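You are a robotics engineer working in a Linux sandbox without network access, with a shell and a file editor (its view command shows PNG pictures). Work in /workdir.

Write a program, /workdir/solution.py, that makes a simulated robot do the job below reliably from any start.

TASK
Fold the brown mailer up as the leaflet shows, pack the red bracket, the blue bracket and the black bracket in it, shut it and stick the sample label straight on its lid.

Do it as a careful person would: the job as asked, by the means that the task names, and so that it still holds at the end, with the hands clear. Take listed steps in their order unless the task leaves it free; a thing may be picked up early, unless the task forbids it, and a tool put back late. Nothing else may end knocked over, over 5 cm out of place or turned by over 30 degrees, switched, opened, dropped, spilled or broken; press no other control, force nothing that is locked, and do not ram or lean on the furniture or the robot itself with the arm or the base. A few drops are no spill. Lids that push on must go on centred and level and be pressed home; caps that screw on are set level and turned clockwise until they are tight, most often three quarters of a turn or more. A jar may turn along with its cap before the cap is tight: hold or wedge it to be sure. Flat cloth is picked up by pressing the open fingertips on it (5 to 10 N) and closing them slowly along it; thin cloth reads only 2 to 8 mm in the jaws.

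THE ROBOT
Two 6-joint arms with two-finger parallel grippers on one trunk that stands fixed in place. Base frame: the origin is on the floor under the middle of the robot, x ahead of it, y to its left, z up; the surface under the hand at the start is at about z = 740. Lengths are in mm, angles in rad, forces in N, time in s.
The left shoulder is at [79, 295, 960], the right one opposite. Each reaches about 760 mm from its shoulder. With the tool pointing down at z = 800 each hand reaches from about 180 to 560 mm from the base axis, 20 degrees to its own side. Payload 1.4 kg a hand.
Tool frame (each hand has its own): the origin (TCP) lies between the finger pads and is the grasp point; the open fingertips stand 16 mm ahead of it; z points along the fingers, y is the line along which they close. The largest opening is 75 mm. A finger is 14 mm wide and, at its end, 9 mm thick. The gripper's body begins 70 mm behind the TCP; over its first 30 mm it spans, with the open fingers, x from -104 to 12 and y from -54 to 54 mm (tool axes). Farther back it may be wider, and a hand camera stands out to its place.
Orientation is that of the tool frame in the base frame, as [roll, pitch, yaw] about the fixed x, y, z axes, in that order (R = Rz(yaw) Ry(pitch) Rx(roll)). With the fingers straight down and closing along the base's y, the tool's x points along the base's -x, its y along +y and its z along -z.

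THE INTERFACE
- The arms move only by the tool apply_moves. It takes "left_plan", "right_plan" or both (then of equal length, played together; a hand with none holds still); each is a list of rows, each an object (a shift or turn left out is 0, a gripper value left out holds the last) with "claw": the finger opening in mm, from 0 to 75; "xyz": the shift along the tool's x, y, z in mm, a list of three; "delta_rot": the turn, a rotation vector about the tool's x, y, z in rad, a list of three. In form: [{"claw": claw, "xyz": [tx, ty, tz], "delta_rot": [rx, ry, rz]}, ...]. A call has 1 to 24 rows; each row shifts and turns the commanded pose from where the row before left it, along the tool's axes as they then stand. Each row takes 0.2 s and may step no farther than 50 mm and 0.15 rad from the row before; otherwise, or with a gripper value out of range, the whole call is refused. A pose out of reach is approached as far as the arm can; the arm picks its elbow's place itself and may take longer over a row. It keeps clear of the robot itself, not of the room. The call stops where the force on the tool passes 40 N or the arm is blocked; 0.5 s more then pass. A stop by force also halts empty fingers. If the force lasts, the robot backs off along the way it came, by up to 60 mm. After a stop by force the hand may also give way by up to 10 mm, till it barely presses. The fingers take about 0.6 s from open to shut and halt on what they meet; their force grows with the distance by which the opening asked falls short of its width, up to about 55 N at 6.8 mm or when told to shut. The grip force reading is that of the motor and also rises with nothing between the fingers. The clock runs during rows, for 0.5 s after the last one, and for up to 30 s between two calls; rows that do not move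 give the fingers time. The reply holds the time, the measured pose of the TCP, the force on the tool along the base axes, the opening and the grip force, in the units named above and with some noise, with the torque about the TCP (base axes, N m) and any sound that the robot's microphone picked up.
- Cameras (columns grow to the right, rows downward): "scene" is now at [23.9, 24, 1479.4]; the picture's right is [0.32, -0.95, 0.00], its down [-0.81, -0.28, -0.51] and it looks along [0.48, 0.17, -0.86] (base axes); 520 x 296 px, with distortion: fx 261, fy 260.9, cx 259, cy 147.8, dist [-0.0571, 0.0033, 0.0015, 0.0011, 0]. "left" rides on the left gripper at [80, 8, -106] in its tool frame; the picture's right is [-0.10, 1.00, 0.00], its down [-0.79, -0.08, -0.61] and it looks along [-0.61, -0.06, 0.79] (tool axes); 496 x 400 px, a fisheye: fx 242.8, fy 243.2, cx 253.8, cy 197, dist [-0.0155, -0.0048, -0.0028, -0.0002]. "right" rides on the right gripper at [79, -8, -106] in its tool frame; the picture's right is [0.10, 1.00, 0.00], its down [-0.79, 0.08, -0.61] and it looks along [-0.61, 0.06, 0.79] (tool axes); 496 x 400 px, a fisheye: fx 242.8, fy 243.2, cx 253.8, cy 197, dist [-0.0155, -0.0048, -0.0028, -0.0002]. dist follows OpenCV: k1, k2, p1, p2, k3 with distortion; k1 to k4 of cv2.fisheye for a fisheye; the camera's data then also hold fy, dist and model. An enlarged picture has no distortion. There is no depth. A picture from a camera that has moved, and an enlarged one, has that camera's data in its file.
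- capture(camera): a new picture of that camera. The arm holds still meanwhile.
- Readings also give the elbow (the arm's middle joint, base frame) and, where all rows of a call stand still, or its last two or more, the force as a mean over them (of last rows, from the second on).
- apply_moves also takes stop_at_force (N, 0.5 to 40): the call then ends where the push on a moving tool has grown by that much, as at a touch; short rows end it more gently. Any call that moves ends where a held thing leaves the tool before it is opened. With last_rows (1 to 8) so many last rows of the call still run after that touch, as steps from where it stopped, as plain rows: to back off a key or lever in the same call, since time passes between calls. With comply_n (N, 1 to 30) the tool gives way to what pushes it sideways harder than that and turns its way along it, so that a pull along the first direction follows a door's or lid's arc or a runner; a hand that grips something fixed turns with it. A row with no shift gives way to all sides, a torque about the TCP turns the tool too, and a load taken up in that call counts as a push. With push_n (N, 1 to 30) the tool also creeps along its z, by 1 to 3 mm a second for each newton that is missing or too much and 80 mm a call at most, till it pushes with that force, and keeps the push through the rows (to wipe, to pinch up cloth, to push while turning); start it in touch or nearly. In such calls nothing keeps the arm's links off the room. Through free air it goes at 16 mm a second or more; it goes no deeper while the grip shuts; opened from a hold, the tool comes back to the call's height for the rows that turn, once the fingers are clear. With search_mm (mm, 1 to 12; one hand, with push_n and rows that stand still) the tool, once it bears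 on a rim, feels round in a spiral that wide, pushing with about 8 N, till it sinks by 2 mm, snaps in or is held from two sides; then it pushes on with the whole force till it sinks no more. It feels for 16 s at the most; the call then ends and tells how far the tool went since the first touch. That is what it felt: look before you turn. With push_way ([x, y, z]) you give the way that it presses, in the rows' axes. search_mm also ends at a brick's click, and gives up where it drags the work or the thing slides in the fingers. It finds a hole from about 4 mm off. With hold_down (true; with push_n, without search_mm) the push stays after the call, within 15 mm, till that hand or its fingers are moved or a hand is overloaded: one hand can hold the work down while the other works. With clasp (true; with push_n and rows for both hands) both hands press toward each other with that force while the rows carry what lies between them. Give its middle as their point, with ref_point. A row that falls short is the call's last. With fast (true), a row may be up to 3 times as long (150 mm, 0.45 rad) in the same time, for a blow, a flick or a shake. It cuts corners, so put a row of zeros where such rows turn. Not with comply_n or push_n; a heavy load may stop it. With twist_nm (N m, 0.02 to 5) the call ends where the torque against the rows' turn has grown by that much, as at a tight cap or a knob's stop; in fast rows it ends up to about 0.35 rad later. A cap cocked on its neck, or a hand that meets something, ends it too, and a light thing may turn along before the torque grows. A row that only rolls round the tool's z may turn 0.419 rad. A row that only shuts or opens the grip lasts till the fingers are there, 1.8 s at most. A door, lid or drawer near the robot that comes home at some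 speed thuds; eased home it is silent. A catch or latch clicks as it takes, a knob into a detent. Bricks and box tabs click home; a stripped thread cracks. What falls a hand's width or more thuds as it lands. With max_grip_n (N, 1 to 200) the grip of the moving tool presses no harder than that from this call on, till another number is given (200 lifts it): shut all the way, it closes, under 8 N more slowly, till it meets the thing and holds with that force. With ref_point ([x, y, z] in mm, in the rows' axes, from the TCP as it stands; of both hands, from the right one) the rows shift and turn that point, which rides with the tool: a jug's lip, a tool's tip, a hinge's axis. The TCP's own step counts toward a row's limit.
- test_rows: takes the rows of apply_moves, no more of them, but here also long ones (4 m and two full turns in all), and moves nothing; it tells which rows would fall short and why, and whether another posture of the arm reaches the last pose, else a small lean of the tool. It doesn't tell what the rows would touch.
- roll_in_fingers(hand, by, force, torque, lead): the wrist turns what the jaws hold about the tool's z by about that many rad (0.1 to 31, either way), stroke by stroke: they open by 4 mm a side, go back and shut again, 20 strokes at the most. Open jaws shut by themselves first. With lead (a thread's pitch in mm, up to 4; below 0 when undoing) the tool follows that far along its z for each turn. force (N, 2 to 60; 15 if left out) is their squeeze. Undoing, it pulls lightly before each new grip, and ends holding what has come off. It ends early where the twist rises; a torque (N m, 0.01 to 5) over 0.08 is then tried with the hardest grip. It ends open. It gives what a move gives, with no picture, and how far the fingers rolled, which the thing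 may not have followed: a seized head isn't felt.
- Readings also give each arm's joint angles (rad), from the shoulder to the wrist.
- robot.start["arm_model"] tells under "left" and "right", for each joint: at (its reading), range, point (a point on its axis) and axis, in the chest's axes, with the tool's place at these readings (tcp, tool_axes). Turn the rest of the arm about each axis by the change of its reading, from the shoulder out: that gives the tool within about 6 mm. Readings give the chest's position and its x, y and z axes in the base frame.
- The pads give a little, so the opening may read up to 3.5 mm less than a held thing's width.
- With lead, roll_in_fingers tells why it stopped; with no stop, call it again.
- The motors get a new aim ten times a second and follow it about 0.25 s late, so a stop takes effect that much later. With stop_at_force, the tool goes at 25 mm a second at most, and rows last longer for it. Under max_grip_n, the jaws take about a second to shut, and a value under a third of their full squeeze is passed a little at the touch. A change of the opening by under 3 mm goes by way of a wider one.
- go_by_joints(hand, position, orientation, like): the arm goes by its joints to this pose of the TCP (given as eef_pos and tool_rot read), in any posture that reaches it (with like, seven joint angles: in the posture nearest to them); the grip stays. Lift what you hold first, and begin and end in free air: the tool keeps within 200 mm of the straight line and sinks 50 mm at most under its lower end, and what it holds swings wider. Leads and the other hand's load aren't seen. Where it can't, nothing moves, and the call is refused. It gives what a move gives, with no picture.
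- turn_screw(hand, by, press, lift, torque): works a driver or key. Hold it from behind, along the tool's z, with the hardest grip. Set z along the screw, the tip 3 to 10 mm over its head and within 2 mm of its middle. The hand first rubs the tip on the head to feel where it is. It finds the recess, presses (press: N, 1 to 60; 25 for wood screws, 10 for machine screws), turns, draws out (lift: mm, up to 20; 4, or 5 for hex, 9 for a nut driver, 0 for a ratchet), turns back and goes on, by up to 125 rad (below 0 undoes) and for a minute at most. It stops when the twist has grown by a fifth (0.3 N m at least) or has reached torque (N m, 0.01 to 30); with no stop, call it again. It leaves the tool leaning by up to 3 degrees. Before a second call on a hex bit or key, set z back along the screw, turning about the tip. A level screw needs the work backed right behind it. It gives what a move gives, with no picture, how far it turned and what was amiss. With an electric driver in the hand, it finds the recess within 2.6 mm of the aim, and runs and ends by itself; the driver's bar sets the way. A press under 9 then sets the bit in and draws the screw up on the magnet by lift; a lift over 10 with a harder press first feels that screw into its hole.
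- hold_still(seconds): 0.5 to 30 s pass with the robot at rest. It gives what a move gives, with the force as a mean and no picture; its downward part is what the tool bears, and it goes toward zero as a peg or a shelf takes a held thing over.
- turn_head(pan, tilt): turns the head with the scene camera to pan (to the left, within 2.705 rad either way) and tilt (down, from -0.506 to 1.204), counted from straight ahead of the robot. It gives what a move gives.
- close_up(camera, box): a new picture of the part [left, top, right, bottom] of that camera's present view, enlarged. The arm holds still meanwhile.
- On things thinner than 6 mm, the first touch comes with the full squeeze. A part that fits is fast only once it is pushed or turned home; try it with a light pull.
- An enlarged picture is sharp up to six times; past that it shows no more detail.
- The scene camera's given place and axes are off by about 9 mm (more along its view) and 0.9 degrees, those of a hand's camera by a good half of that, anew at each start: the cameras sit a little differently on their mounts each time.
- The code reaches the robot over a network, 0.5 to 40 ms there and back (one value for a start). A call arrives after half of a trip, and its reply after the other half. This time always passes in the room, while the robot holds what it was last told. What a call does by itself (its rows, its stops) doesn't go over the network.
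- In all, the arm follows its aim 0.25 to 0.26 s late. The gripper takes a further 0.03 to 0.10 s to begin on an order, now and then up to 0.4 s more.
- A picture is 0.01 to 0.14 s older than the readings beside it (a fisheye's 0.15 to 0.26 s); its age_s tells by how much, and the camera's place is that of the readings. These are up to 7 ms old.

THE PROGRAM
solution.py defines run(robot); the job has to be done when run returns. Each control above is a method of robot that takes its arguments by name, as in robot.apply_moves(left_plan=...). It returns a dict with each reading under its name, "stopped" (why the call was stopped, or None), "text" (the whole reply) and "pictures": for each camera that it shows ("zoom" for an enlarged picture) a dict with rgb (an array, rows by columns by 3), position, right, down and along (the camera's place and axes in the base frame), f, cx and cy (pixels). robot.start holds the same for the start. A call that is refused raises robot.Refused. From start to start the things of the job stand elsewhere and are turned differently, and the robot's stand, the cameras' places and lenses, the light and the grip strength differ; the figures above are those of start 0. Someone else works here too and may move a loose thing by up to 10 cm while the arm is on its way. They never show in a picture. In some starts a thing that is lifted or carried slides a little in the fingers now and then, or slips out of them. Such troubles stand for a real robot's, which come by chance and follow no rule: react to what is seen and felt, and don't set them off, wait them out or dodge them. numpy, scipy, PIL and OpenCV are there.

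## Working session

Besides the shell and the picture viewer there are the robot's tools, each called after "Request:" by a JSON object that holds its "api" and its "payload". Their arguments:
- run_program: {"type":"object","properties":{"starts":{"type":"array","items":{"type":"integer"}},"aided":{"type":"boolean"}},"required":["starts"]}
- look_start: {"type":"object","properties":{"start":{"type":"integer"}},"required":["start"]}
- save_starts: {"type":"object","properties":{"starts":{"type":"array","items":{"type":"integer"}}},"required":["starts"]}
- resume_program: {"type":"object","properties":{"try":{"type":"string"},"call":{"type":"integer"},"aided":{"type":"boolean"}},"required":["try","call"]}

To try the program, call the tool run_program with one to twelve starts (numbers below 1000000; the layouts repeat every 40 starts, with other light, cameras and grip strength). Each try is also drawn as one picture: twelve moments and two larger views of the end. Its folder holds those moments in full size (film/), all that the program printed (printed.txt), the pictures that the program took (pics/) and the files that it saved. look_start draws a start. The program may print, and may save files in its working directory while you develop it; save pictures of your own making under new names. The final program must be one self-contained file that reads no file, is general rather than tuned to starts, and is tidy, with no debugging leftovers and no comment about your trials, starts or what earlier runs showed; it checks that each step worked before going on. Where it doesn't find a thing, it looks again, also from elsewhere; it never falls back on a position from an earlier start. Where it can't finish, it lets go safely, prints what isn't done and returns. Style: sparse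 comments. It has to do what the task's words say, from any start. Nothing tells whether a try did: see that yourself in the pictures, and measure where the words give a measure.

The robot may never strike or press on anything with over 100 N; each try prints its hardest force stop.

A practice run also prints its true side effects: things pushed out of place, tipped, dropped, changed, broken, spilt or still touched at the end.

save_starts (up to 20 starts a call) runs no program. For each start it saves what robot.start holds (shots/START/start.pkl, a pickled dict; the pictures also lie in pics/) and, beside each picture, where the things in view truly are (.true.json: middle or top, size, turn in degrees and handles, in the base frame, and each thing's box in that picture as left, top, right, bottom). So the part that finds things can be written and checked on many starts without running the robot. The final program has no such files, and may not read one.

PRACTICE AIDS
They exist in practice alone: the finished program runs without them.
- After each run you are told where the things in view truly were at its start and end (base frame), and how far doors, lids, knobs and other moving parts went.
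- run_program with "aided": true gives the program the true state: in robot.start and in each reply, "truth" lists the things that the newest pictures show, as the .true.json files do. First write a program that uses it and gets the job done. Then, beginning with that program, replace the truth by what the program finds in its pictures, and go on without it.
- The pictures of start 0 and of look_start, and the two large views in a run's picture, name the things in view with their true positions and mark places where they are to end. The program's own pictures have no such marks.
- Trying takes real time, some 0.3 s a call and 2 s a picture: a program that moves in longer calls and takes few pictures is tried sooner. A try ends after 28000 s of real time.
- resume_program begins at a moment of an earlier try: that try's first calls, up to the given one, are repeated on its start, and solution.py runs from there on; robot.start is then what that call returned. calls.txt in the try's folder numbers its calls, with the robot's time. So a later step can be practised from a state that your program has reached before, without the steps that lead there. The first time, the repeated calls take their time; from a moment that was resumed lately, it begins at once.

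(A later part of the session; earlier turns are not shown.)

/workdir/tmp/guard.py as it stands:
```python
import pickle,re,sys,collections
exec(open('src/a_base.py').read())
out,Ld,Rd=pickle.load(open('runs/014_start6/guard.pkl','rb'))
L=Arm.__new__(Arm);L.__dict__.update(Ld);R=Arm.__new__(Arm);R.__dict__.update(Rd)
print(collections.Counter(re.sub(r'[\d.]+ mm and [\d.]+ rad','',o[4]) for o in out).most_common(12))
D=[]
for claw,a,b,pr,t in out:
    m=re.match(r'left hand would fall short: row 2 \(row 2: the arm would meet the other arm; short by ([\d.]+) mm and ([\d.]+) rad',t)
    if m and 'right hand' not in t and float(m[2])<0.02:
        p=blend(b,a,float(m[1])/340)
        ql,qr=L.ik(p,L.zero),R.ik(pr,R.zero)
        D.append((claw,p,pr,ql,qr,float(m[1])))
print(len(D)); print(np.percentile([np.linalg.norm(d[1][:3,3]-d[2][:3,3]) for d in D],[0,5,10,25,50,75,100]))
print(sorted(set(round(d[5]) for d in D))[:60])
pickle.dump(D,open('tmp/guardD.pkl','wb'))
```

```bash
cd /workdir; cat src/a_base.py src/b_rig.py src/c_box.py
```

```text
import cv2
import numpy as np
from scipy.ndimage import map_coordinates
from scipy.optimize import least_squares
from scipy.spatial import ConvexHull
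from scipy.spatial.transform import Rotation

TABLE = 740.0
HANDS = ("left", "right")
X, Y, Z = np.eye(3)
rad = np.radians


class Failed(Exception):
    pass


def vec(*a):
    return np.array(a, float)


def unit(v):
    v = np.asarray(v, float)
    return v / np.linalg.norm(v, axis=-1, keepdims=True)


def dot(a, b):
    return (a * b).sum(-1)


def rot(v):
    x, y, z = v
    a = (x * x + y * y + z * z) ** 0.5
    if a < 1e-12:
        return np.eye(3)
    k = np.array([[0, -z, y], [z, 0, -x], [-y, x, 0]]) / a
    return np.eye(3) + np.sin(a) * k + (1 - np.cos(a)) * k @ k


def rotvec(r):
    return Rotation.from_matrix(r).as_rotvec()


def frame(r=np.eye(3), p=(0, 0, 0)):
    t = np.eye(4)
    t[:3, :3], t[:3, 3] = r, p
    return t


def inv(t):
    return frame(t[:3, :3].T, -t[:3, :3].T @ t[:3, 3])


def at(t, p):
    return np.asarray(p, float) @ t[:3, :3].T + t[:3, 3]


def nudge(x):
    return frame(rot(x[3:6]), x[:3])


def hinge(point, axis, angle):
    r = rot(np.asarray(axis, float) * angle)
    return frame(r, point - r @ point)


def flat(x, y, yaw, z=TABLE):
    return frame(rot(Z * yaw), (x, y, z))


def yaw_of(t):
    return np.arctan2(t[1, 0], t[0, 0])


def wrap(a, period=2 * np.pi):
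    return (a + period / 2) % period - period / 2


def blend(a, b, s):
    turn = rot(s * rotvec(b[:3, :3] @ a[:3, :3].T))
    return frame(turn @ a[:3, :3], (1 - s) * a[:3, 3] + s * b[:3, 3])


def gap(a, b):
    return np.linalg.norm(a[:3, 3] - b[:3, 3]), np.linalg.norm(rotvec(a[:3, :3].T @ b[:3, :3]))


def shifted(t, d):
    return frame(t[:3, :3], t[:3, 3] + d)


def read_pose(reply, hand):
    r = Rotation.from_euler("xyz", reply[hand + "_tool_rot"]).as_matrix()
    return frame(r, reply[hand + "_eef_pos"])


# ---------------------------------------------------------------- arms

WRIST = vec(-44, 0, -166.3)
JOINTS = [0, 1, 3, 4, 5, 6]
MASSES = vec(0, 1.4, 1.0, 0.45, 0.4, 0.7)
GIVE = vec(0, 0.00075, 0.0003, 0.0055, 0.007, 0)  # rad per N m


class Arm:
    """Kinematics. `error` holds the joints' offsets from their readings, then the shoulder's misplacement."""

    def __init__(self, hand, start):
        model = start["arm_model"][hand]
        chest = np.array(start["chest position"], float)
        self.hand = hand
        self.side = 1 if hand == "left" else -1
        self.points = np.array(model["point"])[JOINTS] + chest
        self.axes = unit(np.array(model["axis"])[JOINTS])
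        self.zero = np.array(model["at"])[JOINTS]
        self.limits = np.array(model["range"])[JOINTS]
        axes = Rotation.from_matrix(np.array(model["tool_axes"]).T).as_matrix()
        self.tool = frame(axes, model["tcp"] + chest)
        self.error = np.zeros(11)
        self.command = read_pose(start, hand)
        self.claw = 75.0
        self.note(start)

    def note(self, reply):
        self.q = np.array(reply[self.hand + "_joint angles"])[JOINTS]
        self.read = read_pose(reply, self.hand)
        self.force = np.array(reply[self.hand + "_wrist_force"])
        self.width = reply[self.hand + "_width"]

    def links(self, q):
        t, out = np.eye(4), []
        for p, a, d in zip(self.points, self.axes, q - self.zero):
            t = t @ hinge(p, a, d)
            out.append(t)
        return out

    def fk(self, q):
        return self.links(q)[-1] @ self.tool

    def ik(self, goal):
        """Joint angles for one pose or a stack of them; nan beyond reach."""
        x, y, z, p = np.moveaxis(goal[..., :3, :], -1, 0)
        wrist = p + WRIST[0] * x + WRIST[2] * z - self.points[0] * (1, 1, 0) - self.points[1] * Z
        bearing = np.arctan2(wrist[..., 1], wrist[..., 0])
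        out = np.stack([np.cos(bearing), np.sin(bearing), 0 * bearing], -1)
        pitch = np.arctan2(dot(z, out), z[..., 2]) % (2 * np.pi)
        r, h = dot(wrist, out) - 20 - 74 * np.sin(pitch), wrist[..., 2] - 74 * np.cos(pitch)
        upper, fore, crook = 264.0, np.hypot(60, 245), np.arctan2(60, 245)
        with np.errstate(invalid="ignore"):
            elbow = np.arccos((r * r + h * h - upper ** 2 - fore ** 2) / (2 * upper * fore))
        shoulder = np.arctan2(r, h) - np.arctan2(fore * np.sin(elbow), upper + fore * np.cos(elbow))
        across = np.cos(pitch)[..., None] * out - np.sin(pitch)[..., None] * Z
        return np.stack([-self.side * bearing, shoulder, elbow + crook, pitch - shoulder - elbow - crook,
                         np.arccos(np.clip(-self.side * dot(z, np.cross(Z, out)), -1, 1)),
                         self.side * np.arctan2(dot(y, across), dot(x, across))], -1)

    def margin(self, q):
        return np.nan_to_num(np.minimum(q - self.limits[:, 0], self.limits[:, 1] - q).min(-1), nan=-1)

    def sag(self, q):
        links = self.links(q)
        p = np.array([at(l, p) for l, p in zip(links, self.points)])
        axes = np.array([l[:3, :3] @ a for l, a in zip(links, self.axes)])
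        centres = np.array([p[0], (p[1] + p[2]) / 2, (p[2] + p[3]) / 2, p[4], p[5],
                            at(links[-1] @ self.tool, (-40, 0, -90))])
        moments = np.cumsum((MASSES[:, None] * centres)[::-1], 0)[::-1] - np.cumsum(MASSES[::-1])[::-1, None] * p
        return GIVE * 9.81e-3 * (moments[:, 0] * axes[:, 1] - moments[:, 1] * axes[:, 0])

    def shoulder(self, error):
        return frame(p=error[6:9]) @ hinge(self.points[0], (error[9], error[10], 0), 1)

    def truly(self, q, error=None, sag=None):
        error = self.error if error is None else error
        return self.shoulder(error) @ self.fk(q + error[:6] + (self.sag(q) if sag is None else sag))

    def solve(self, goal):
        """Joint readings that put the tool truly at goal."""
        q = self.ik(inv(self.shoulder(self.error)) @ goal)
        return q - self.error[:6] - (self.sag(q) if q.ndim == 1 else 0)

    def reaches(self, goal, margin=0.04):
        return self.margin(self.solve(goal)) > margin

    def order(self, goal):
        q = self.solve(goal)
        if self.margin(q) < 0:
            raise Failed("a pose is out of the %s arm's reach" % self.hand)
        return self.fk(q)

    @property
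    def pose(self):
        return self.truly(self.q)

    @property
    def aim(self):
        return self.truly(self.ik(self.command))


# ---------------------------------------------------------------- cameras

def camera_pose(pic):
    axes = np.column_stack([pic["right"], pic["down"], pic["along"]])
    return frame(Rotation.from_matrix(axes).as_matrix(), pic["position"])


def pixels(pic, q):
    x, y, z = q[..., 0], q[..., 1], q[..., 2]
    if pic.get("model") == "fisheye":
        r = np.hypot(x, y) + 1e-9
        th = np.arctan2(r, z)
        s = th * np.polyval(np.r_[pic["dist"][::-1], 1], th * th) / r
        u, v = x * s, y * s
    else:
        u, v = x / np.maximum(z, 1), y / np.maximum(z, 1)
        if pic.get("model") == "radial":
            k1, k2, p1, p2, k3 = pic["dist"]
            r2 = np.minimum(u * u + v * v, 3)
            s = 1 + r2 * (k1 + r2 * (k2 + r2 * k3))
            u, v = (u * s + 2 * p1 * u * v + p2 * (r2 + 2 * u * u),
                    v * s + p1 * (r2 + 2 * v * v) + 2 * p2 * u * v)
    return np.stack([pic["cx"] + pic["f"] * u, pic["cy"] + pic.get("fy", pic["f"]) * v], -1)


def project(pic, cam, points):
    return pixels(pic, at(inv(cam), points))


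def sample(image, uv):
    return map_coordinates(image, [uv[..., 1], uv[..., 0]], order=1, cval=np.nan)


# ---------------------------------------------------------------- the robot

DOWN = np.diag([-1.0, 1.0, -1.0])


class Eye:
    """What a camera's true mount (error[:6]) and lens (error[6:9]) have beyond the given ones."""

    def __init__(self, pic):
        self.pic = {k: v for k, v in pic.items() if k != "rgb"}
        self.tone = bench_tone(pic)
        self.nominal = np.eye(4)
        self.error = np.zeros(9)
        self.tips = [None, None]

    def corrected(self, pic, error=None):
        scale, du, dv = (self.error if error is None else error)[6:9]
        zoom = pic["f"] / self.pic["f"]
        return dict(pic, f=pic["f"] * (1 + scale), fy=pic.get("fy", pic["f"]) * (1 + scale),
                    cx=pic["cx"] + du * zoom, cy=pic["cy"] + dv * zoom)


class Rig:
    """Moves both hands along true poses and keeps track of what they were told."""

    def __init__(self, robot):
        self.robot = robot
        self.arms = {h: Arm(h, robot.start) for h in HANDS}
        self.last = robot.start
        self.eyes = {name: Eye(pic) for name, pic in robot.start["pictures"].items()}
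        for hand, arm in self.arms.items():
            self.eyes[hand].nominal = inv(arm.fk(arm.q)) @ camera_pose(robot.start["pictures"][hand])

    def __getitem__(self, hand):
        return self.arms[hand]

    def call(self, name, **args):
        reply = getattr(self.robot, name)(**args)
        if "left_eef_pos" in reply:
            self.last = reply
            for arm in self.arms.values():
                arm.note(reply)
        return reply

    def play(self, paths, **options):
        """paths: hand -> [(commanded pose, opening)], one row each. Returns why it stopped."""
        count = max(len(p) for p in paths.values())
        for first in range(0, count, 24):
            plans, ends = {}, {}
            for hand, path in paths.items():
                here, rows = self[hand].command, []
                for k in range(first, min(first + 24, count)):
                    pose, claw = path[min(k, len(path) - 1)]
                    step = inv(here) @ pose
                    shift, turn = step[:3, 3].round(1), rotvec(step[:3, :3]).round(3)
                    rows.append({"xyz": shift.tolist(), "delta_rot": turn.tolist(),
                                 "claw": float(np.clip(claw, 0, 75))})
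                    here = here @ frame(rot(turn), shift)
                plans[hand + "_plan"], ends[hand] = rows, (here, claw)
            reply = self.call("apply_moves", **plans, **options)
            for hand, (pose, claw) in ends.items():
                self[hand].command = self[hand].read if reply["stopped"] else pose
                self[hand].claw = claw
            if reply["stopped"]:
                return reply["stopped"]
        return None

    def move(self, step=25.0, turn=0.12, rest=0, options=None, **ways):
        """ways: hand -> true pose, (pose, opening), or a list of these; both hands go leg by leg."""
        ways = {h: w if isinstance(w, list) else [w] for h, w in ways.items()}
        paths = {h: [] for h in ways}
        here = {h: (self[h].aim, self[h].claw) for h in ways}
        for k in range(max(map(len, ways.values()))):
            goals = {}
            for hand, way in ways.items():
                leg = way[min(k, len(way) - 1)]
                goals[hand] = leg if isinstance(leg, tuple) else (leg, here[hand][1])
            spans = [gap(here[h][0], goals[h][0]) for h in ways]
            count = int(np.ceil(max(max(d / step, a / turn, 1) for d, a in spans)))
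            for hand in ways:
                (a, ca), (b, cb) = here[hand], goals[hand]
                paths[hand] += [(self[hand].order(blend(a, b, s)), ca + s * (cb - ca))
                                for s in np.arange(1, count + 1) / count]
            here = goals
        for path in paths.values():
            path += [path[-1]] * rest
        return self.play(paths, **(options or {}))

    def jump(self, hand, pose):
        arm = self[hand]
        q = arm.solve(pose)
        order = arm.order(pose)
        self.call("go_by_joints", hand=hand, position=order[:3, 3].tolist(),
                  orientation=Rotation.from_matrix(order[:3, :3]).as_euler("xyz").tolist(),
                  like=np.insert(q, 2, 0).tolist())
        arm.command = order

    def grip(self, rest=0, options=None, **claws):
        return self.play({h: [(self[h].command, c)] * (1 + rest) for h, c in claws.items()}, **(options or {}))

    def look(self, camera, box=None):
        if box is None:
            pic = self.call("capture", camera=camera)["pictures"][camera]
        else:
            pic = self.call("close_up", camera=camera, box=[int(b) for b in box])["pictures"]["zoom"]
        eye = self.eyes[camera]
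        base = camera_pose(pic) if camera == "scene" else self[camera].pose @ eye.nominal
        view = View(eye.corrected(pic), base @ nudge(eye.error), eye.tone)
        view.raw = pic
        return view


TIP = vec(1, 0, 16)


def heading(angle):
    return vec(np.cos(angle), np.sin(angle), 0)


def attitude(camera, toward=0, tilt=0):
    """Fingers down with the camera standing out to one bearing, then pointed toward another (degrees)."""
    return rot(np.cross(-Z, heading(rad(toward))) * rad(tilt)) @ rot(Z * rad(camera - 180)) @ DOWN


def tip_at(r, point, tip=TIP):
    return frame(r, point - r @ tip)


# ---------------------------------------------------------------- the mailer

CARD = 3.0
MID = CARD / 2
WALL_X, WALL_Y, EAR_X, WING_X = 93.4, 56.6, 90.2, 82.6
TOP_X, INNER_X, END_X = 151.4, 158.2, 213.8
LID_Y, TUCK_Y, END_Y = 114.5, 224.6, 277.0
SIDES = {"left": -1, "right": 1}


def both(half):
    return np.array(half + [(-x, y) for x, y in half[::-1] if x], float)


class Panel:
    """One stiff piece of the blank. Its frame sits on its crease, with x pointing across it and z inward."""

    def __init__(self, parent, origin, bearing, outline):
        self.parent = parent
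        self.seat = flat(*origin, rad(bearing), MID)
        outline = np.array(outline, float)
        area = np.sum(outline[:, 0] * np.roll(outline[:, 1], -1) - outline[:, 1] * np.roll(outline[:, 0], -1))
        outline = outline if area > 0 else outline[::-1]
        self.outline = at(inv(self.seat), np.c_[outline, np.full(len(outline), MID)])
        self.length = self.outline[:, 0].max()
        corners = self.outline[:, :2].astype(np.float32)
        grid = np.mgrid[4:self.length:8, -96:97:8].reshape(2, -1).T
        inside = [p for p in grid if cv2.pointPolygonTest(corners, tuple(map(float, p)), True) > 3]
        rim = [a + (b - a) * s for a, b in zip(corners, np.roll(corners, -1, 0))
               for s in np.arange(0, 1, 1 / np.ceil(np.linalg.norm(b - a) / 6))]
        self.points = np.pad(np.array(rim + inside), ((0, 0), (0, 1)))


def cut_panels():
    notch = [(0, -103.3), (5.5, -104.8), (9.5, -108.8), (11, -114.3)]
    ear = vec((90.2, 60), (138, 60), (142, 64), (142, 96.8), (117.5, 110.8), (90.2, 112.5))
    wing = vec((82.6, 117.7), (92.3, 119.2), (102.6, 125.6), (114.7, 138.7), (130.8, 164.3), (130.8, 201.2),
               (82.6, 217.6))
    tuck = [(77.1, TUCK_Y), (77.1, 253), (76.1, 260.7), (72.2, 268.4), (64.7, 274.5), (54.5, END_Y)]
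    inner = [(53.9, INNER_X), (50.8, END_X), (41, END_X), (39.5, 216.5), (20, 216.5), (18.5, END_X)]
    panels = {
        "base": Panel(None, (0, 0), 0, both([(WALL_X, -WALL_Y), (WALL_X, WALL_Y)])),
        "front": Panel("base", (0, -WALL_Y), -90, both(notch + [(EAR_X, -114.3), (EAR_X, -WALL_Y)])),
        "back": Panel("base", (0, WALL_Y), 90, both([(EAR_X, WALL_Y), (EAR_X, LID_Y)])),
        "lid": Panel("back", (0, LID_Y), 90, both([(WING_X, LID_Y), (WING_X, TUCK_Y)])),
        "tuck": Panel("lid", (0, TUCK_Y), 90, both(tuck))}
    for side, s in SIDES.items():
        bearing = 90 - 90 * s
        for name, parent, x, half in (("outer", "base", WALL_X, [(58.2, WALL_X), (58.2, TOP_X)]),
                                      ("top", side + " outer", TOP_X, [(53.9, TOP_X), (53.9, INNER_X)]),
                                      ("inner", side + " top", INNER_X, inner)):
            panels[side + " " + name] = Panel(parent, (s * x, 0), bearing, both(half)[:, ::-1] * (s, 1))
        panels[side + " front ear"] = Panel("front", (s * EAR_X, -80), bearing, ear * (s, -1))
        panels[side + " back ear"] = Panel("back", (s * EAR_X, 80), bearing, ear * (s, 1))
        panels[side + " wing"] = Panel("lid", (s * WING_X, 182), bearing, wing * (s, 1))
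    return panels


PANELS = cut_panels()


def folded(degrees):
    return frame(rot(-Y * rad(degrees)))


class Box:
    """Where the mailer's base lies and how far each crease is folded, in degrees."""

    def __init__(self, pose, angles=None):
        self.pose = pose
        self.angles = dict(dict.fromkeys(list(PANELS)[1:], 0.0), **(angles or {}))

    def crease(self, name):
        """The panel's frame as it would be with its crease flat."""
        panel = PANELS[name]
        if panel.parent is None:
            return self.pose @ panel.seat
        return self.frame(panel.parent) @ inv(PANELS[panel.parent].seat) @ panel.seat

    def frame(self, name):
        return self.crease(name) @ folded(self.angles.get(name, 0))

    def bent(self, angles):
        return Box(self.pose, dict(self.angles, **angles))

    def moved(self, pose):
        return Box(pose, self.angles)

    def cloud(self, names=PANELS):
        return np.concatenate([at(self.frame(name), PANELS[name].points) for name in names])


# ---------------------------------------------------------------- the hand's bulk

class Block:
    """A convex piece of the hand, from its rectangular sections (z, x from, x to, y from, y to)."""

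    def __init__(self, *sections):
        self.corners = np.array([(x, y, z) for z, x0, x1, y0, y1 in sections for x in (x0, x1) for y in (y0, y1)], float)
        self.faces = np.unique(ConvexHull(self.corners).equations.round(5), axis=0)

    def distance(self, points):
        return (points @ self.faces[:, :3].T + self.faces[:, 3]).max(-1)


FINGER = [Block((16, -6, 8, 0, 9), (0, -18, 8, 0, 9), (-32, -45, 8, 0, 16)),
          Block((-32, -45, 8, 0, 16), (-50, -90, 8, 0, 26), (-66, -90, 8, 0, 28))]
BODY = [Block((-58, -92, 10, -44, 44), (-70, -104, 12, -54, 54), (-100, -104, 12, -56, 56), (-126, -100, 10, -56, 56)),
        Block((-96, 0, 100, -28, 28), (-140, 0, 108, -28, 28)),
        Block((-120, -80, -8, -36, 36), (-205, -84, -4, -40, 40))]


def hand_corners(claw):
    finger = np.concatenate([b.corners for b in FINGER]) + Y * claw / 2
    return np.concatenate([finger, finger * (1, -1, 1)] + [b.corners for b in BODY])


def room(pose, claw, cloud, fingers=True):
    """How far the hand stays from these points."""
    points = at(inv(pose), cloud)
    found = [b.distance(points).min() for b in BODY]
    if fingers:
        points[:, 1] = np.abs(points[:, 1]) - claw / 2
        found += [b.distance(points).min() for b in FINGER]
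    return min(found)


def gripping(box, name, point, slant=0, flip=False):
    """The tool's pose with its tips closed on a point of a panel, slanted in its plane toward its y."""
    z = -vec(np.cos(rad(slant)), np.sin(rad(slant)), 0)
    y = -Z if flip else Z
    return box.frame(name) @ tip_at(np.c_[np.cross(y, z), y, z], vec(*point, 0))
```

```bash
cd /workdir; cat src/d_see.py src/e_cal.py exp/dev.py exp/off.py exp/e3.py
```

```text
OUTLINE = both([
    (0, -103.3), (5.5, -104.8), (9.5, -108.8), (11, -114.3), (90.2, -114.3), (90.2, -112.5), (117.5, -110.8),
    (142, -96.8), (142, -64), (138, -60), (142, -58.2), (151.4, -58.2), (151.4, -53.9), (213.8, -50.8),
    (213.8, -41), (216, -39.5), (216, -20), (213.8, -18.5), (213.8, 18.5), (216, 20), (216, 39.5), (213.8, 41),
    (213.8, 50.8), (151.4, 53.9), (151.4, 58.2), (142, 58.2), (138, 60), (142, 64), (142, 96.8), (117.5, 110.8),
    (90.2, 112.5), (90.2, 114.5), (92.3, 119.2), (102.6, 125.6), (114.7, 138.7), (130.8, 164.3), (130.8, 201.2),
    (82.6, 217.6), (82.6, 224.6), (77.1, 224.6), (77.1, 253), (76.1, 260.7), (72.2, 268.4), (64.7, 274.5),
    (54.5, 277)])


def edge_points(poly, step=5.0, shortest=7.0):
    """Points along a counter-clockwise outline, and the outward normals there."""
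    points, normals = [], []
    for a, b in zip(poly, np.roll(poly, -1, 0)):
        length = np.linalg.norm(b - a)
        if length >= shortest:
            t = (b - a) / length
            count = max(1, int(length / step))
            for s in 2 + (length - 4) * (np.arange(count) + 0.5) / count:
                points.append([*(a + t * s), 0])
                normals.append([t[1], -t[0], 0])
    return np.array(points), np.array(normals)


# ---------------------------------------------------------------- seeing

class View:
    """A picture, its camera's believed pose, and how like card or bench each pixel is."""

    def __init__(self, pic, cam, tone):
        self.pic, self.cam = pic, cam
        f = np.log(pic["rgb"].astype(np.float32) + 4)
        self.red = f[..., 0] - f[..., 1] - tone[0]
        self.blue = f[..., 2] - f[..., 1] - tone[1]
        self.light = pic["rgb"].mean(-1, dtype=np.float32) / tone[2]
        self.card = (self.red - 1.5 * self.blue) / 0.5
        self.green = 1 - (self.red + 0.583 * self.blue) / 0.292

    def px(self, points):
        return project(self.pic, self.cam, points)


def bench_tone(pic):
    rgb = cv2.blur(pic["rgb"].astype(np.float32), (3, 3))
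    f = np.log(rgb + 4)
    u, v = f[..., 0] - f[..., 1], f[..., 2] - f[..., 1]
    ok = (rgb[..., 1] > 70) & (u < -0.08) & (u > -0.6) & (v < 0) & (v > -0.45) & (u + v < -0.24)
    return np.median(u[ok]), np.median(v[ok]), np.median(rgb[ok].mean(-1))


def plan_grid(z, cell, xs=(100, 900), ys=(-600, 700)):
    gx, gy = np.meshgrid(np.arange(*xs, cell), np.arange(*ys, cell), indexing="ij")
    return np.stack([gx, gy, np.full(gx.shape, z)], -1)


def find_blank(view):
    """Rough pose of the flat blank in a scene view, and how well it fits (0 to 1)."""
    cell, half = 4.0, 62
    grid = plan_grid(TABLE + CARD, cell)
    uv = view.px(grid)
    light = np.nan_to_num(sample(view.light, uv))
    card = np.nan_to_num(sample(view.card, uv))
    is_card = (card > 0.55) & (card < 1.7) & (light > 0.55)
    is_bench = (np.nan_to_num(sample(view.green, uv)) > 0.55) & (light > 0.5)
    vote = is_card.astype(np.float32) - is_bench
    middle, best = vec(0, 70), (-np.inf,)
    for yaw in rad(np.arange(0, 360, 3)):
        poly = (OUTLINE - middle) @ rot(Z * yaw)[:2, :2].T / cell + half
        inside = cv2.fillPoly(np.zeros((2 * half + 1,) * 2, np.uint8), [np.rint(poly[:, ::-1]).astype(np.int32)], 1)
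        ring = cv2.dilate(inside, np.ones((9, 9), np.uint8)) - inside
        kernel = inside.astype(np.float32) - ring
        score = cv2.filter2D(vote, -1, kernel, borderType=cv2.BORDER_CONSTANT) / np.abs(kernel).sum()
        k = np.unravel_index(score.argmax(), score.shape)
        if score[k] > best[0]:
            best = score[k], grid[k], yaw
    score, p, yaw = best
    return flat(p[0], p[1], yaw) @ frame(p=(0, -middle[1], 0)), score


def card_edges(view, uv, normal, reach):
    """How far along each normal the card gives way to the bench, or nan."""
    s = np.arange(-reach - 3, reach + 3.1, 0.5)
    line = uv[:, None] + s[:, None] * normal[:, None]
    red, card = sample(view.red, line), sample(view.card, line)
    green, light = sample(view.green, line), sample(view.light, line)
    inner, outer = slice(0, -13), slice(13, None)
    middle = (red[:, inner] + red[:, outer]) / 2
    here, ahead = red[:, 6:-7], red[:, 7:-6]
    ok = ((here > middle) & (ahead <= middle) & (card[:, inner] > 0.6) & (green[:, outer] > 0.6)
          & (light[:, inner] > 0.45) & (light[:, outer] > 0.45))
    where = np.where(ok, s[6:-7] + 0.5 * (here - middle) / np.maximum(here - ahead, 1e-6), np.inf)
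    found = where[np.arange(len(uv)), np.abs(where).argmin(1)]
    return np.where(np.isfinite(found), found, np.nan)


def image_normals(view, cam, points, tangents, outward):
    uv = project(view.pic, cam, points)
    t = unit(project(view.pic, cam, points + tangents) - uv + 1e-9)
    n = np.c_[t[:, 1], -t[:, 0]]
    return uv, n * np.sign(((project(view.pic, cam, points + outward) - uv) * n).sum(1))[:, None]


def sight_blank(view, blank, reaches=(24, 14, 7, 4, 3)):
    """Matches the flat blank's outline: its points, their outward normals, their pixels and the normals there."""
    points, outward = edge_points(OUTLINE)
    start = inv(blank) @ view.cam
    facing = ((start[:3, 3] - points) * outward).sum(1) > 0
    points[:, 2] = np.where(facing, MID, CARD)
    x = np.zeros(6)
    for reach in reaches:
        uv, n = image_normals(view, start @ nudge(x), points, np.cross(Z, outward), outward)
        d = card_edges(view, uv, n, reach)
        ok = np.isfinite(d)
        if ok.sum() < 60:
            return None
        seen = uv[ok] + n[ok] * d[ok, None]

        def misfit(x):
            off = ((project(view.pic, start @ nudge(x), points[ok]) - seen) * n[ok]).sum(1)
            return np.r_[off, x[:3] / 40, x[3:] / 0.2]

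        fit = least_squares(misfit, x, loss="soft_l1", f_scale=reach / 8, x_scale=[1, 1, 1, .004, .004, .004])
        x = fit.x
    if np.median(np.abs(fit.fun)) > 0.9:
        return None
    return {"points": points[ok], "seen": seen, "normal": n[ok], "cam": start @ nudge(x), "pic": view.pic}


def find_tip(pic, light, guess):
    """The topmost point of the dark finger near a guessed pixel."""
    u0, v0 = int(guess[0]) - 24, int(guess[1]) - 24
    patch = cv2.resize(light[v0:v0 + 64, u0:u0 + 48], None, fx=4, fy=4, interpolation=cv2.INTER_CUBIC)
    level = (np.percentile(patch, 8) + np.median(patch[:64])) / 2
    _, parts = cv2.connectedComponents((patch < level).astype(np.uint8))
    roots = parts[-1][parts[-1] > 0]
    if not len(roots):
        return None
    v, u = np.nonzero(parts == np.bincount(roots).argmax())
    top = v <= v.min() + 4
    if v.min() == 0 or np.ptp(u[top]) > 28:
        return None
    return vec(u0 + (u[top].mean() + 0.5) / 4 - 0.5, v0 + v.min() / 4 - 0.5)


# ---------------------------------------------------------------- calibration against the flat blank

TIPS = np.array([[6.2, -39.0, 16.0], [6.2, 39.0, 16.0]])
EYE_SPREAD = vec(4, 4, 8, .008, .008, .008, .01, 1, 1)


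def survey_poses(arm, eye, blank, count):
    """Well spread postures from which the hand's camera sees the blank."""
    target = at(blank, (0, 50, 0))
    bearing = np.arctan2(*(target - arm.points[0])[1::-1])
    found = []
    for roll in rad(np.arange(-100, 101, 25)):
        for pitch in rad([-10, 10, 30, 50]):
            for lean in rad([-25, 0, 25]):
                for aside in (-0.25, 0.25):
                    r = rot(Z * bearing) @ rot(-Y * pitch) @ rot(X * lean) @ rot(Z * roll) @ DOWN
                    ray = r @ eye.nominal[:3, :3] @ unit([aside, -0.3, 1])
                    if ray[2] > -0.55:
                        continue
                    place = target + ray * 265 / ray[2] - r @ eye.nominal[:3, 3]
                    pose = frame(r, place)
                    wrist = at(pose, (-44, 0, -150))
                    if not (880 < place[2] < 1000 and -60 < arm.side * wrist[1] + 150 < 540 and place[0] < 560):
                        continue
                    q = arm.solve(pose)
                    if arm.margin(q) > 0.12:
                        found.append((pose, q))
    chosen = []
    while found and len(chosen) < count:
        apart = [min([np.linalg.norm((q - c) * [2, 1.5, 1.5, 1.5, 1.5, 0.7]) for _, c in chosen], default=-abs(q[5]))
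                 for _, q in found]
        chosen.append(found.pop(int(np.argmax(apart))))
    return [pose for pose, q in sorted(chosen, key=lambda c: c[1][5])]


def survey(rig, hand, blank, count):
    sights, lights = [], []
    for pose in survey_poses(rig[hand], rig.eyes[hand], blank, count):
        try:
            rig.jump(hand, pose)
        except rig.robot.Refused:
            continue
        rig.call("hold_still", seconds=0.6)
        view = rig.look(hand)
        sight = sight_blank(view, blank)
        if sight:
            sights.append(dict(sight, pic=view.raw, camera=hand, q=rig[hand].q.copy()))
        lights.append(view.light)
    if lights:
        eye = rig.eyes[hand]
        light = np.percentile(lights, 70, axis=0).astype(np.float32)
        eye.tips = [find_tip(eye.pic, light, project(eye.pic, eye.nominal, tip)) for tip in TIPS]
    return sights


def adjust(rig, placings):
    """Fits joints, cameras and the blank's poses to all sights. placings: [(rough blank pose, sights)]."""
    spread, index = [], {}

    def add(key, values):
        index[key] = slice(len(spread), len(spread) + len(values))
        spread.extend(values)

    terms = []
    for name in rig.eyes:
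        add(name, EYE_SPREAD * (1.5 if name == "scene" else 1))
        add((name, "edge"), [0.7])
    for hand in HANDS:
        add((hand, "joints"), [.015, .008, .008, .03, .035, .04, 4, 4, 3, .01, .015])

    def edge_term(k, blank, sight, key):
        name = sight["camera"]
        eye = rig.eyes[name]
        sag = None if name == "scene" else rig[name].sag(sight["q"])

        def term(x):
            if name == "scene":
                base = camera_pose(sight["pic"])
            else:
                base = rig[name].truly(sight["q"] + x[index[key]], x[index[name, "joints"]], sag) @ eye.nominal
            error, (dx, dy, dyaw) = x[index[name]], x[index[k]]
            uv = project(eye.corrected(sight["pic"], error), base @ nudge(error),
                         at(blank @ flat(dx, dy, dyaw, 0), sight["points"]))
            return (((uv - sight["seen"]) * sight["normal"]).sum(1) + x[index[name, "edge"]]) / 0.6

        return term, [name, (name, "edge"), k] + ([] if name == "scene" else [(name, "joints"), key])

    def tip_term(hand, tip, seen):
        eye = rig.eyes[hand]

        def term(x):
            error = x[index[hand]]
            return (project(eye.corrected(eye.pic, error), eye.nominal @ nudge(error), tip) - seen) / 0.5

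        return term, [hand]

    for k, (blank, sights) in enumerate(placings):
        add(k, [50, 50, 0.2])
        for j, sight in enumerate(sights):
            if sight["camera"] != "scene":
                add((k, j), [0.001] * 3 + [0.0015] * 3)
            terms.append(edge_term(k, blank, sight, (k, j)))
    for hand in HANDS:
        terms += [tip_term(hand, tip, seen) for tip, seen in zip(TIPS, rig.eyes[hand].tips) if seen is not None]

    spread = np.array(spread)
    x, basis = np.zeros(len(spread)), np.diag(spread) * 1e-5
    for tolerance in (np.inf, np.inf, 8, 4, 2, 1, 1, 1):
        normal, pull = np.eye(len(x)), x / spread
        for term, keys in terms:
            cols = np.concatenate([np.arange(len(x))[index[key]] for key in keys])
            r = term(x)
            jac = np.array([term(x + basis[c]) - r for c in cols]) / 1e-5
            weighted = jac / (1 + (r / (tolerance * (1 if len(keys) > 1 else 3))) ** 2)
            normal[np.ix_(cols, cols)] += weighted @ jac.T
            pull[cols] += weighted @ r
        x = x - np.linalg.solve(normal, pull) * spread
    for name, eye in rig.eyes.items():
        eye.error = x[index[name]]
    for hand in HANDS:
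        rig[hand].error = x[index[hand, "joints"]]
    misfit = max(np.median(np.abs(term(x))) for term, keys in terms if len(keys) > 1)
    return [blank @ flat(*x[index[k]], 0) for k, (blank, _) in enumerate(placings)], misfit


def zoom_box(rig, points, pad=6):
    """The part of the scene picture that holds these points."""
    eye = rig.eyes["scene"]
    uv = project(eye.corrected(eye.pic), camera_pose(eye.pic) @ nudge(eye.error), points)
    return np.r_[np.maximum(uv.min(0) - pad, 0), np.minimum(uv.max(0) + pad, (519, 295))]


def sight_from_head(rig, blank):
    view = rig.look("scene", zoom_box(rig, at(blank, np.c_[OUTLINE, 0 * OUTLINE[:, 0]]), 12))
    sight = sight_blank(view, blank)
    return [dict(sight, pic=view.raw, camera="scene")] if sight else []


def park(rig, hand):
    rig.jump(hand, frame(rot(Z * -0.0) @ DOWN, (270, rig[hand].side * 370, 1010)))
import pickle, base64, zlib
np.set_printoptions(suppress=True,linewidth=200,precision=2)
def save_state(rig,name,**extra):
    d={'arms':{h:a.__dict__ for h,a in rig.arms.items()},'eyes':{h:a.__dict__ for h,a in rig.eyes.items()},'extra':extra,'calls':getattr(rig,'ncalls',0)}
    pickle.dump(d,open(name+'.state','wb')); print('STATE',name,'call',d['calls'])
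def load_state(robot):
    d=pickle.loads(zlib.decompress(base64.b64decode(STATE)))
    g=Rig.__new__(Rig); g.robot=robot; g.last=robot.start; g.arms={}; g.eyes={}; g.ncalls=d['calls']
    for h,v in d['arms'].items(): g.arms[h]=Arm.__new__(Arm); g.arms[h].__dict__.update(v)
    for h,v in d['eyes'].items(): g.eyes[h]=Eye.__new__(Eye); g.eyes[h].__dict__.update(v)
    return g,d['extra']
_call=Rig.call
def _counted(self,name,**a):
    self.ncalls=getattr(self,'ncalls',0)+1
    r=_call(self,name,**a)
    odd=[l for l in r['text'].split('\n') if not l.startswith(('clock','left_','right_','chest','head pan','taken','stops so far')) and 'joints allow' not in l and 'times; it has' not in l]
    if odd or r['stopped']: print('  [%d]'%self.ncalls,r['stopped'],odd)
    if 'truth' in r: self.truth=r['truth']
    return r
Rig.call=_counted
def angles(g):
    out={}
    for t in getattr(g,'truth',[]):
        if 'now' in t: out[''.join(w[0] for w in t['name'].split()[2:])]=t['now']
        if t['name']=='brown mailer': out['box']=(t['centre'],t['yaw'],t['tilt'])
    return out
def show(g,tag='',cam='scene',B=None,pts=None):
    if B is not None and cam=='scene':
        p=at(B,np.array([[x,y,z] for x in(-220,220) for y in(-130,230) for z in (0,60)]) if pts is None else pts)
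        g.look('scene',zoom_box(g,p))
    else: g.look(cam)
    print(tag,'#%d'%g.ncalls,' '.join('%s=%s'%kv for kv in angles(g).items() if kv[0]=='box' or abs(kv[1])>0.5))
def rel(g,h,B,tip=None):
    return at(inv(B)@g[h].pose,TIP if tip is None else tip), B[:3,:3].T@g[h].force
NAMES={'front wall':'front','back wall':'back','lid':'lid','tuck':'tuck','tuck flap':'tuck','lid tuck':'tuck'}
for _s in SIDES: NAMES.update({_s+' outer wall':_s+' outer',_s+' wall top':_s+' top',_s+' inner wall':_s+' inner',_s+' front ear':_s+' front ear',_s+' back ear':_s+' back ear',_s+' lid wing':_s+' wing'})
def truth_box(g,box,cams=('scene',),off=None):
    """box updated from the truth of fresh pictures"""
    ang=dict(box.angles); pose=box.pose; tilt=0
    for c in cams:
        g.look(c); piv={}
        for t in g.truth:
            n=t['name'].replace('brown mailer ','')
            if 'now' in t and n in NAMES: ang[NAMES[n]]=t['now']; piv[NAMES[n]]=t
            elif 'now' in t and 'mailer' in t['name']: print('??',n)
            if t['name']=='brown mailer':
                o=getattr(g,'off',vec(2,1,0.4)) if off is None else off
                pose=flat(t['centre'][0]+o[0],t['centre'][1]+o[1],rad(t['yaw']+o[2])); tilt=t['tilt']; z=t['centre'][2]
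    b=Box(pose,ang); b.tilt=tilt
    return b
def brief(b):
    sh=lambda n:''.join(w[0] for w in n.split()) if ' ' in n else n
    return '(%.0f %.0f %.0f t%d) '%(*b.pose[:2,3],np.degrees(yaw_of(b.pose)),getattr(b,'tilt',0))+' '.join('%s=%.0f'%(sh(k),v) for k,v in b.angles.items() if abs(v)>1.5)
# offline: exec(open('exp/off.py').read()); g,e=offline('runs/008_start6/cal.state')
import glob,base64,zlib,types
for _p in sorted(glob.glob('/workdir/src/[a-y]_*.py'))+['/workdir/exp/dev.py','/workdir/exp/guard.py']: exec(open(_p).read())
def offline(path):
    global STATE
    STATE=base64.b64encode(zlib.compress(open(path,'rb').read()))
    return load_state(types.SimpleNamespace(start={}))
def reachmap(A,poses,rs=range(260,621,30),yaws=range(-180,180,15),m=0.05):
    """poses in box frame (z from table). rows r of box centre, cols yaw relative to radial"""
    P=np.array(poses); print('     '+''.join('%-4d'%y if y%45==0 else '' if y%45==15 else '  ' for y in yaws))
    for r in rs:
        T=np.array([flat(60+r,A.side*300,rad(y)) for y in yaws])
        q=A.ik(T[:,None]@P); mg=A.margin(q); mg=np.where(q[...,2]>2.45,-1,mg).min(1)
        print('%4d '%r+''.join('# ' if v>m else '. ' for v in mg))
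def audit(steps,held=()):
    for b,p,c in steps:
        rest=[n for n in PANELS if n not in held]
        d={n:min(room(p,c,b.cloud([n]),n not in held),99) for n in PANELS}
        w=min(d,key=d.get); u=-p[:3,2]
        print('  tilt %3.0f az %4.0f cam %4.0f tip %s floor %4.0f body %4.0f  %s %.0f'%(np.degrees(np.arccos(u[2])),np.degrees(np.arctan2(-u[1],-u[0])),np.degrees(np.arctan2(p[1,0],p[0,0])),at(p,TIP).round(),at(p,hand_corners(c))[:,2].min(),at(p,hand_corners(c)[48:])[:,2].min(),w,d[w]))
def run(robot):
    g=Rig(robot)
    for h in HANDS: park(g,h)
    B,sc=find_blank(g.look('scene')); print(B[:2,3],np.degrees(yaw_of(B)),sc)
    S=sight_from_head(g,B)
    for h in HANDS:
        S+=survey(g,h,B,9); park(g,h)
        print(h,len(S),g.eyes[h].tips)
    pickle.dump((B,S,robot.start,{h:g.eyes[h].tips for h in HANDS}),open('sights.pkl','wb'))
    (B,),mis=adjust(g,[(B,S)])
    print(B[:2,3],np.degrees(yaw_of(B)),mis)
    for h in HANDS: print(h,g[h].error)
    for h,e in g.eyes.items(): print(h,e.error*[1,1,1,57,57,57,100,1,1])
    save_state(g,'cal',box=B)
```

```bash
cd /workdir; cat exp/e20.py exp/e21.py exp/e22.py exp/e23.py; cat exp/guard.py; ls start0/pics pics; ls runs/041_start6 runs/041_start6/film
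```

```text
def run(robot):
    g,e=load_state(robot); box=Box(e['box']); A=g['left']
    name='front'; L=57.7
    def st(tag,look=False):
        nonlocal box
        T=inv(H)@A.pose
        print('  %-7s'%tag,'A',at(T,(1,sgn*(A.width/2+9),16))[::2],'B',at(T,(1,-sgn*A.width/2,16))[::2],A.width,g.last['left_grip_force'],(H[:3,:3].T@A.force)[::2],end=' ')
        if look:
            box=truth_box(g,box,['left']); print(brief(box), 'hinge %.1f'%at(inv(H),box.crease(name)[:3,3])[0],end='')
        print()
    def go(way,**o): return g.play({'left':[(A.order(p),c) for p,c in way]},**o)
    for stage in range(2):
        H=box.crease(name)@frame(p=(0,-30,0)); out=np.degrees(yaw_of(H))
        R0=attitude(out-90); sgn=-np.sign((H[:3,:3].T@R0[:,1])[0])
        def P(psi,press,w,D): return tip_at(rot(H[:3,1]*-rad(psi))@R0,at(H,(-D,0,MID-press)),vec(1,sgn*(w/2+9),16))
        phi0=box.angles[name]; press=52; D=22
        edge=lambda p,D: vec(D+L*np.cos(p)+1.5*np.sin(p),L*np.sin(p)-1.5*np.cos(p)-1.5)
        top=max(p for p in range(0,56,2) if A.reaches(P(p,0,70,D)) and A.reaches(P(p,press,70,D)))
        print('stage',stage,'phi0',phi0,'top',top)
        lean=-2 if phi0<5 else 0
        e0=edge(rad(phi0),D); w0=e0[0]-9; s=max(e0[1],0); wo=min(75,w0+8)
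        g.move(left=[(P(lean,-60,wo,D),wo),P(lean,-10,wo,D)]); g.move(step=5,left=P(lean,press,wo,D),rest=1); st('down')
        claw=w0-5; g.grip(left=claw,rest=1); st('shut',True)
        last=lean
        for psi1 in range(6,top+1,4):
            if g.last['left_grip_force']<10 : claw=min(claw,A.width-4); g.grip(left=claw); st('step')
            way=[(P(psi,press+psi/3,A.width+4,D),claw) for psi in np.linspace(last,psi1,3)[1:]]; last=psi1
            go(way+way[-1:]); st('roll %d'%psi1,True)
            if box.angles[name]<psi1-3: break
        g.call('hold_still',seconds=6); st('held',True)
        psi=psi1
        go([(P(psi,p,A.width+4,D),claw) for p in (40,20)])
        g.grip(left=75,rest=1); g.move(left=[P(psi,-15,75,D),P(psi/2,-50,75,D)]); st('free',True)
        save_state(g,'a%d'%stage,box=box.pose,angles=box.angles)
def run(robot):
    g,e=load_state(robot); box=Box(e['box'],e.get('angles')); A=g['left']
    name='front'; L=57.7
    def st(tag,look=False):
        nonlocal box
        T=inv(H)@A.pose
        print('  %-7s'%tag,'A',at(T,(1,sgn*(A.width/2+9),16))[::2],'B',at(T,(1,-sgn*A.width/2,16))[::2],A.width,g.last['left_grip_force'],(H[:3,:3].T@A.force)[::2],end=' ')
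        if look:
            box=truth_box(g,box,['left']); print(brief(box), 'hinge %.1f'%at(inv(H),box.crease(name)[:3,3])[0],end='')
        print()
    def go(way,**o): return g.play({'left':[(A.order(p),c) for p,c in way]},**o)
    for stage in range(4):
        H=box.crease(name)@frame(p=(0,-30,0)); out=np.degrees(yaw_of(H))
        R0=attitude(out-90); sgn=-np.sign((H[:3,:3].T@R0[:,1])[0])
        def P(psi,press,w,D): return tip_at(rot(H[:3,1]*-rad(psi))@R0,at(H,(-D,0,MID-press)),vec(1,sgn*(w/2+9),16))
        phi0=box.angles[name]; press=40; D=22
        edge=lambda p,D: vec(D+L*np.cos(p)+1.5*np.sin(p),L*np.sin(p)-1.5*np.cos(p)-1.5)
        top=max(p for p in range(0,56,2) if A.reaches(P(p,0,70,D)) and A.reaches(P(p,press,70,D)))
        print('stage',stage,'phi0',phi0,'top',top)
        lean=-1 if phi0<5 else 3
        e0=edge(rad(phi0),D); w0=e0[0]-9; s=max(e0[1],0); wo=min(75,w0+8)
        g.move(left=[(P(lean,-60,wo,D),wo),P(lean,-10,wo,D)]); g.move(step=5,left=P(lean,press,wo,D),rest=1); st('down')
        if phi0>22:
            for w in (w0-6,w0-14,w0-24):
                go([(P(lean,press*.8,w+2,D),w)]*2); st('clamp',True)
                if g.last['left_grip_force']>8: break
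            else:
                for w in (28,18,10): go([(P(0,press*.5,w,D-3),w)]*2)
                go([(P(0,0,3,12),0)]*3); st('clamped',True)
                save_state(g,'clamped',box=box.pose,angles=box.angles); return
            w0=A.width+4
        claw=w0-5; g.grip(left=claw,rest=1); st('shut',True)
        last=lean
        for psi1 in range(6,top+1,4):
            if g.last['left_grip_force']<8 : claw=min(claw,A.width-4); g.grip(left=claw); st('step')
            way=[(P(psi,press+psi/3,A.width+4,D),claw) for psi in np.linspace(last,psi1,3)[1:]]; last=psi1
            go(way+way[-1:]); st('roll %d'%psi1,True)
            if box.angles[name]<psi1-3: break
        g.call('hold_still',seconds=6); st('held',True)
        psi=psi1
        go([(P(psi,p,A.width+4,D),claw) for p in (20,)])
        g.grip(left=75,rest=1); g.move(left=[P(psi,-15,75,D),P(psi/2,-50,75,D)]); st('free',True)
        save_state(g,'a%d'%stage,box=box.pose,angles=box.angles)
def run(robot):
    g,e=load_state(robot); box=Box(e['box'],e.get('angles')); A=g['left']
    name='front'; L=57.7
    def st(tag,cams=('left',)):
        nonlocal box
        box=truth_box(g,box,cams); print('  %-7s'%tag,A.width,g.last['left_grip_force'],A.force,gap(A.pose,A.aim)[0].round(1),brief(box))
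    st('start')
    H=box.crease(name)@frame(p=(0,-25,0)); out=np.degrees(yaw_of(H))
    R0=attitude(out-90); sgn=-np.sign((H[:3,:3].T@R0[:,1])[0])
    RR=lambda t: rot(H[:3,1]*rad(t))@R0
    def P(t,x,z,w): return tip_at(RR(t),at(H,(x,0,z-MID)),vec(1,-sgn*w/2,16))
    t=35; w=26; phi=rad(box.angles[name]); ex,ez=L*np.cos(phi),L*np.sin(phi)
    z=9*np.sin(rad(t))+1; x=ex-(ez-z)*np.tan(rad(t))
    g.move(left=[(P(10,x+25,70,w),w),P(t,x+25,50,w),P(t,x+18,z+8,w)]); g.move(step=4,left=[P(t,x+12,z,w),P(t,x,z,w)],rest=1); st('under')
    def G(phi,depth,press=0):
        return shifted(tip_at(RR(90-phi),at(H,(L-depth)*vec(np.cos(rad(phi)),0,np.sin(rad(phi))))),-press*Z)
    g.move(step=4,left=(G(90-t,16),0),rest=2); st('shut')
    g.move(step=4,turn=0.08,left=[G(p,16,2) for p in (65,75,90)],rest=1); st('90')
    g.grip(left=12,rest=1); g.move(step=5,left=G(90,30)); g.grip(left=0,rest=1); st('regrip')
    hold=inv(box.pose)@A.pose
    target=flat(420,120,rad(-24))
    g.move(step=12,turn=0.08,left=target@hold,rest=1); st('carried',('left','scene'))
    save_state(g,'carried',box=box.pose,angles=box.angles,hold=hold)
    print(hold)
def run(robot):
    g,e=load_state(robot); box=Box(e['box'],e.get('angles')); A=g['left']
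    def st(tag,cams=('scene',)):
        nonlocal box
        box=truth_box(g,box,cams); print('  %-7s'%tag,A.width,g.last['left_grip_force'],A.force,gap(A.pose,A.aim)[0].round(1),brief(box))
    # box from the hand
    T=A.pose; yaw=yaw_of(T)+np.pi
    B=flat(*T[:2,3],yaw)@frame(p=(22.7,WALL_Y,0)); print(B[:2,3],np.degrees(yaw),T[2,3])
    hold=inv(Box(B,{'front':90}).frame('front'))@frame(attitude(np.degrees(yaw)+180),T[:3,3])
    print(hold)
    def pose(beta,f,press):
        Bb=hinge(at(B,(0,WALL_Y,MID)),B[:3,0],-rad(beta))@B
        return shifted(Box(Bb,{'front':f}).frame('front')@hold,-press*Z)
    def way(b0,b1,step=8):
        return [pose(b,max(90-b,0),np.interp(b,[0,50,75,180],[0,0,6,6])) for b in np.linspace(b0,b1,int(abs(b1-b0)/step)+2)[1:]]
    print([round(A.margin(A.solve(pose(b,max(90-b,0),0))),2) for b in range(0,171,10)])
    last=0
    for b in (45,70,90,120,150):
        g.move(step=12,left=way(last,b),rest=1); last=b; st(b)
    save_state(g,'turned',box=B,hold=hold)
    g.call('hold_still',seconds=8)
    for b in (90,0):
        g.move(step=20,left=way(last,b),rest=1); last=b; st(b)
    save_state(g,'back',box=B,hold=hold,angles=box.angles)
GUARD=np.array([[0.0, -35.9, -7.7, -85.8, 12.7], [0.0, -10.4, -4.3, -61.9, 16.2], [0.0, -66.1, 10.9, -50.9, 7.5], [0.0, -108.1, -31.0, -93.6, 6.9], [0.0, -94.4, -53.6, -117.8, 2.0], [0.0, -87.8, 51.4, -93.8, 5.3], [0.0, -79.5, 38.0, -123.8, 8.1], [0.0, -42.2, -28.7, -88.6, 5.0], [0.0, -24.7, -35.9, -121.8, 4.0], [0.0, -37.6, 41.3, -86.1, 6.6], [0.0, -36.1, 37.7, -105.4, 7.5], [0.0, -7.9, -30.4, -86.1, 7.5], [0.0, -11.7, -58.6, -106.2, 6.4], [0.0, -3.0, 25.4, -89.4, 6.8], [0.0, 4.4, 43.3, -114.5, 4.0], [0.0, -37.0, -2.6, -135.4, 20.9], [0.0, 76.8, -0.9, -109.4, 5.0], [0.0, 69.2, 5.0, -128.7, 2.0], [0.0, 102.3, -4.8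, -133.6, 3.8], [0.0, 34.1, -9.9, -111.4, 2.1], [1.0, -0.3, 13.4, 1.6, 28.9], [1.0, -68.1, 9.4, 1.0, 27.1], [1.0, 20.6, -2.7, -0.7, 28.1], [2.0, -77.0, 11.3, -5.2, 21.5], [2.0, -2.7, 34.7, 10.5, 27.2], [2.0, -6.2, -28.6, -26.9, 36.7], [2.0, 61.3, 3.2, -71.7, 47.1], [3.0, -47.8, 6.1, 4.1, 27.1], [3.0, -102.4, 5.7, 3.6, 27.6], [3.0, -149.4, 5.2, 5.1, 27.6]])
def guard_spheres(A,p):
    q=A.solve(p); l=A.links(q); p=l[-1]@A.tool
    p3,p2=at(l[3],A.points[3]),at(l[2],A.points[2])
    a3=l[3][:3,:3]@A.axes[3]; a4=l[4][:3,:3]@A.axes[4]; z=p[:3,2]; d=unit(p3-p2)
    F=[p,frame(np.c_[a4,np.cross(z,a4),z],at(p,(-44,0,-166))),frame(np.c_[a4,a3,np.cross(a4,a3)],p3),frame(np.c_[d,a3,np.cross(d,a3)],p3)]
    return np.array([at(F[int(s[0])],s[1:4]) for s in GUARD])
def clear(g,l,r):
    a,b=guard_spheres(g['left'],l),guard_spheres(g['right'],r)
    return (np.linalg.norm(a[:,None]-b,axis=-1)-GUARD[:,4,None]-GUARD[:,4]).min()
pics:

start0/pics:
000_left.json
000_left.png
000_right.json
000_right.png
000_scene.json
000_scene.png
runs/041_start6:
calls.txt
carried.state
film
film.png
pics
printed.txt
solution.py

runs/041_start6/film:
00_91s.png
01_97s.png
02_108s.png
03_115s.png
04_129s.png
05_140s.png
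06_156s.png
07_166s.png
08_185s.png
09_196s.png
10_213s.png
11_213s.png
```

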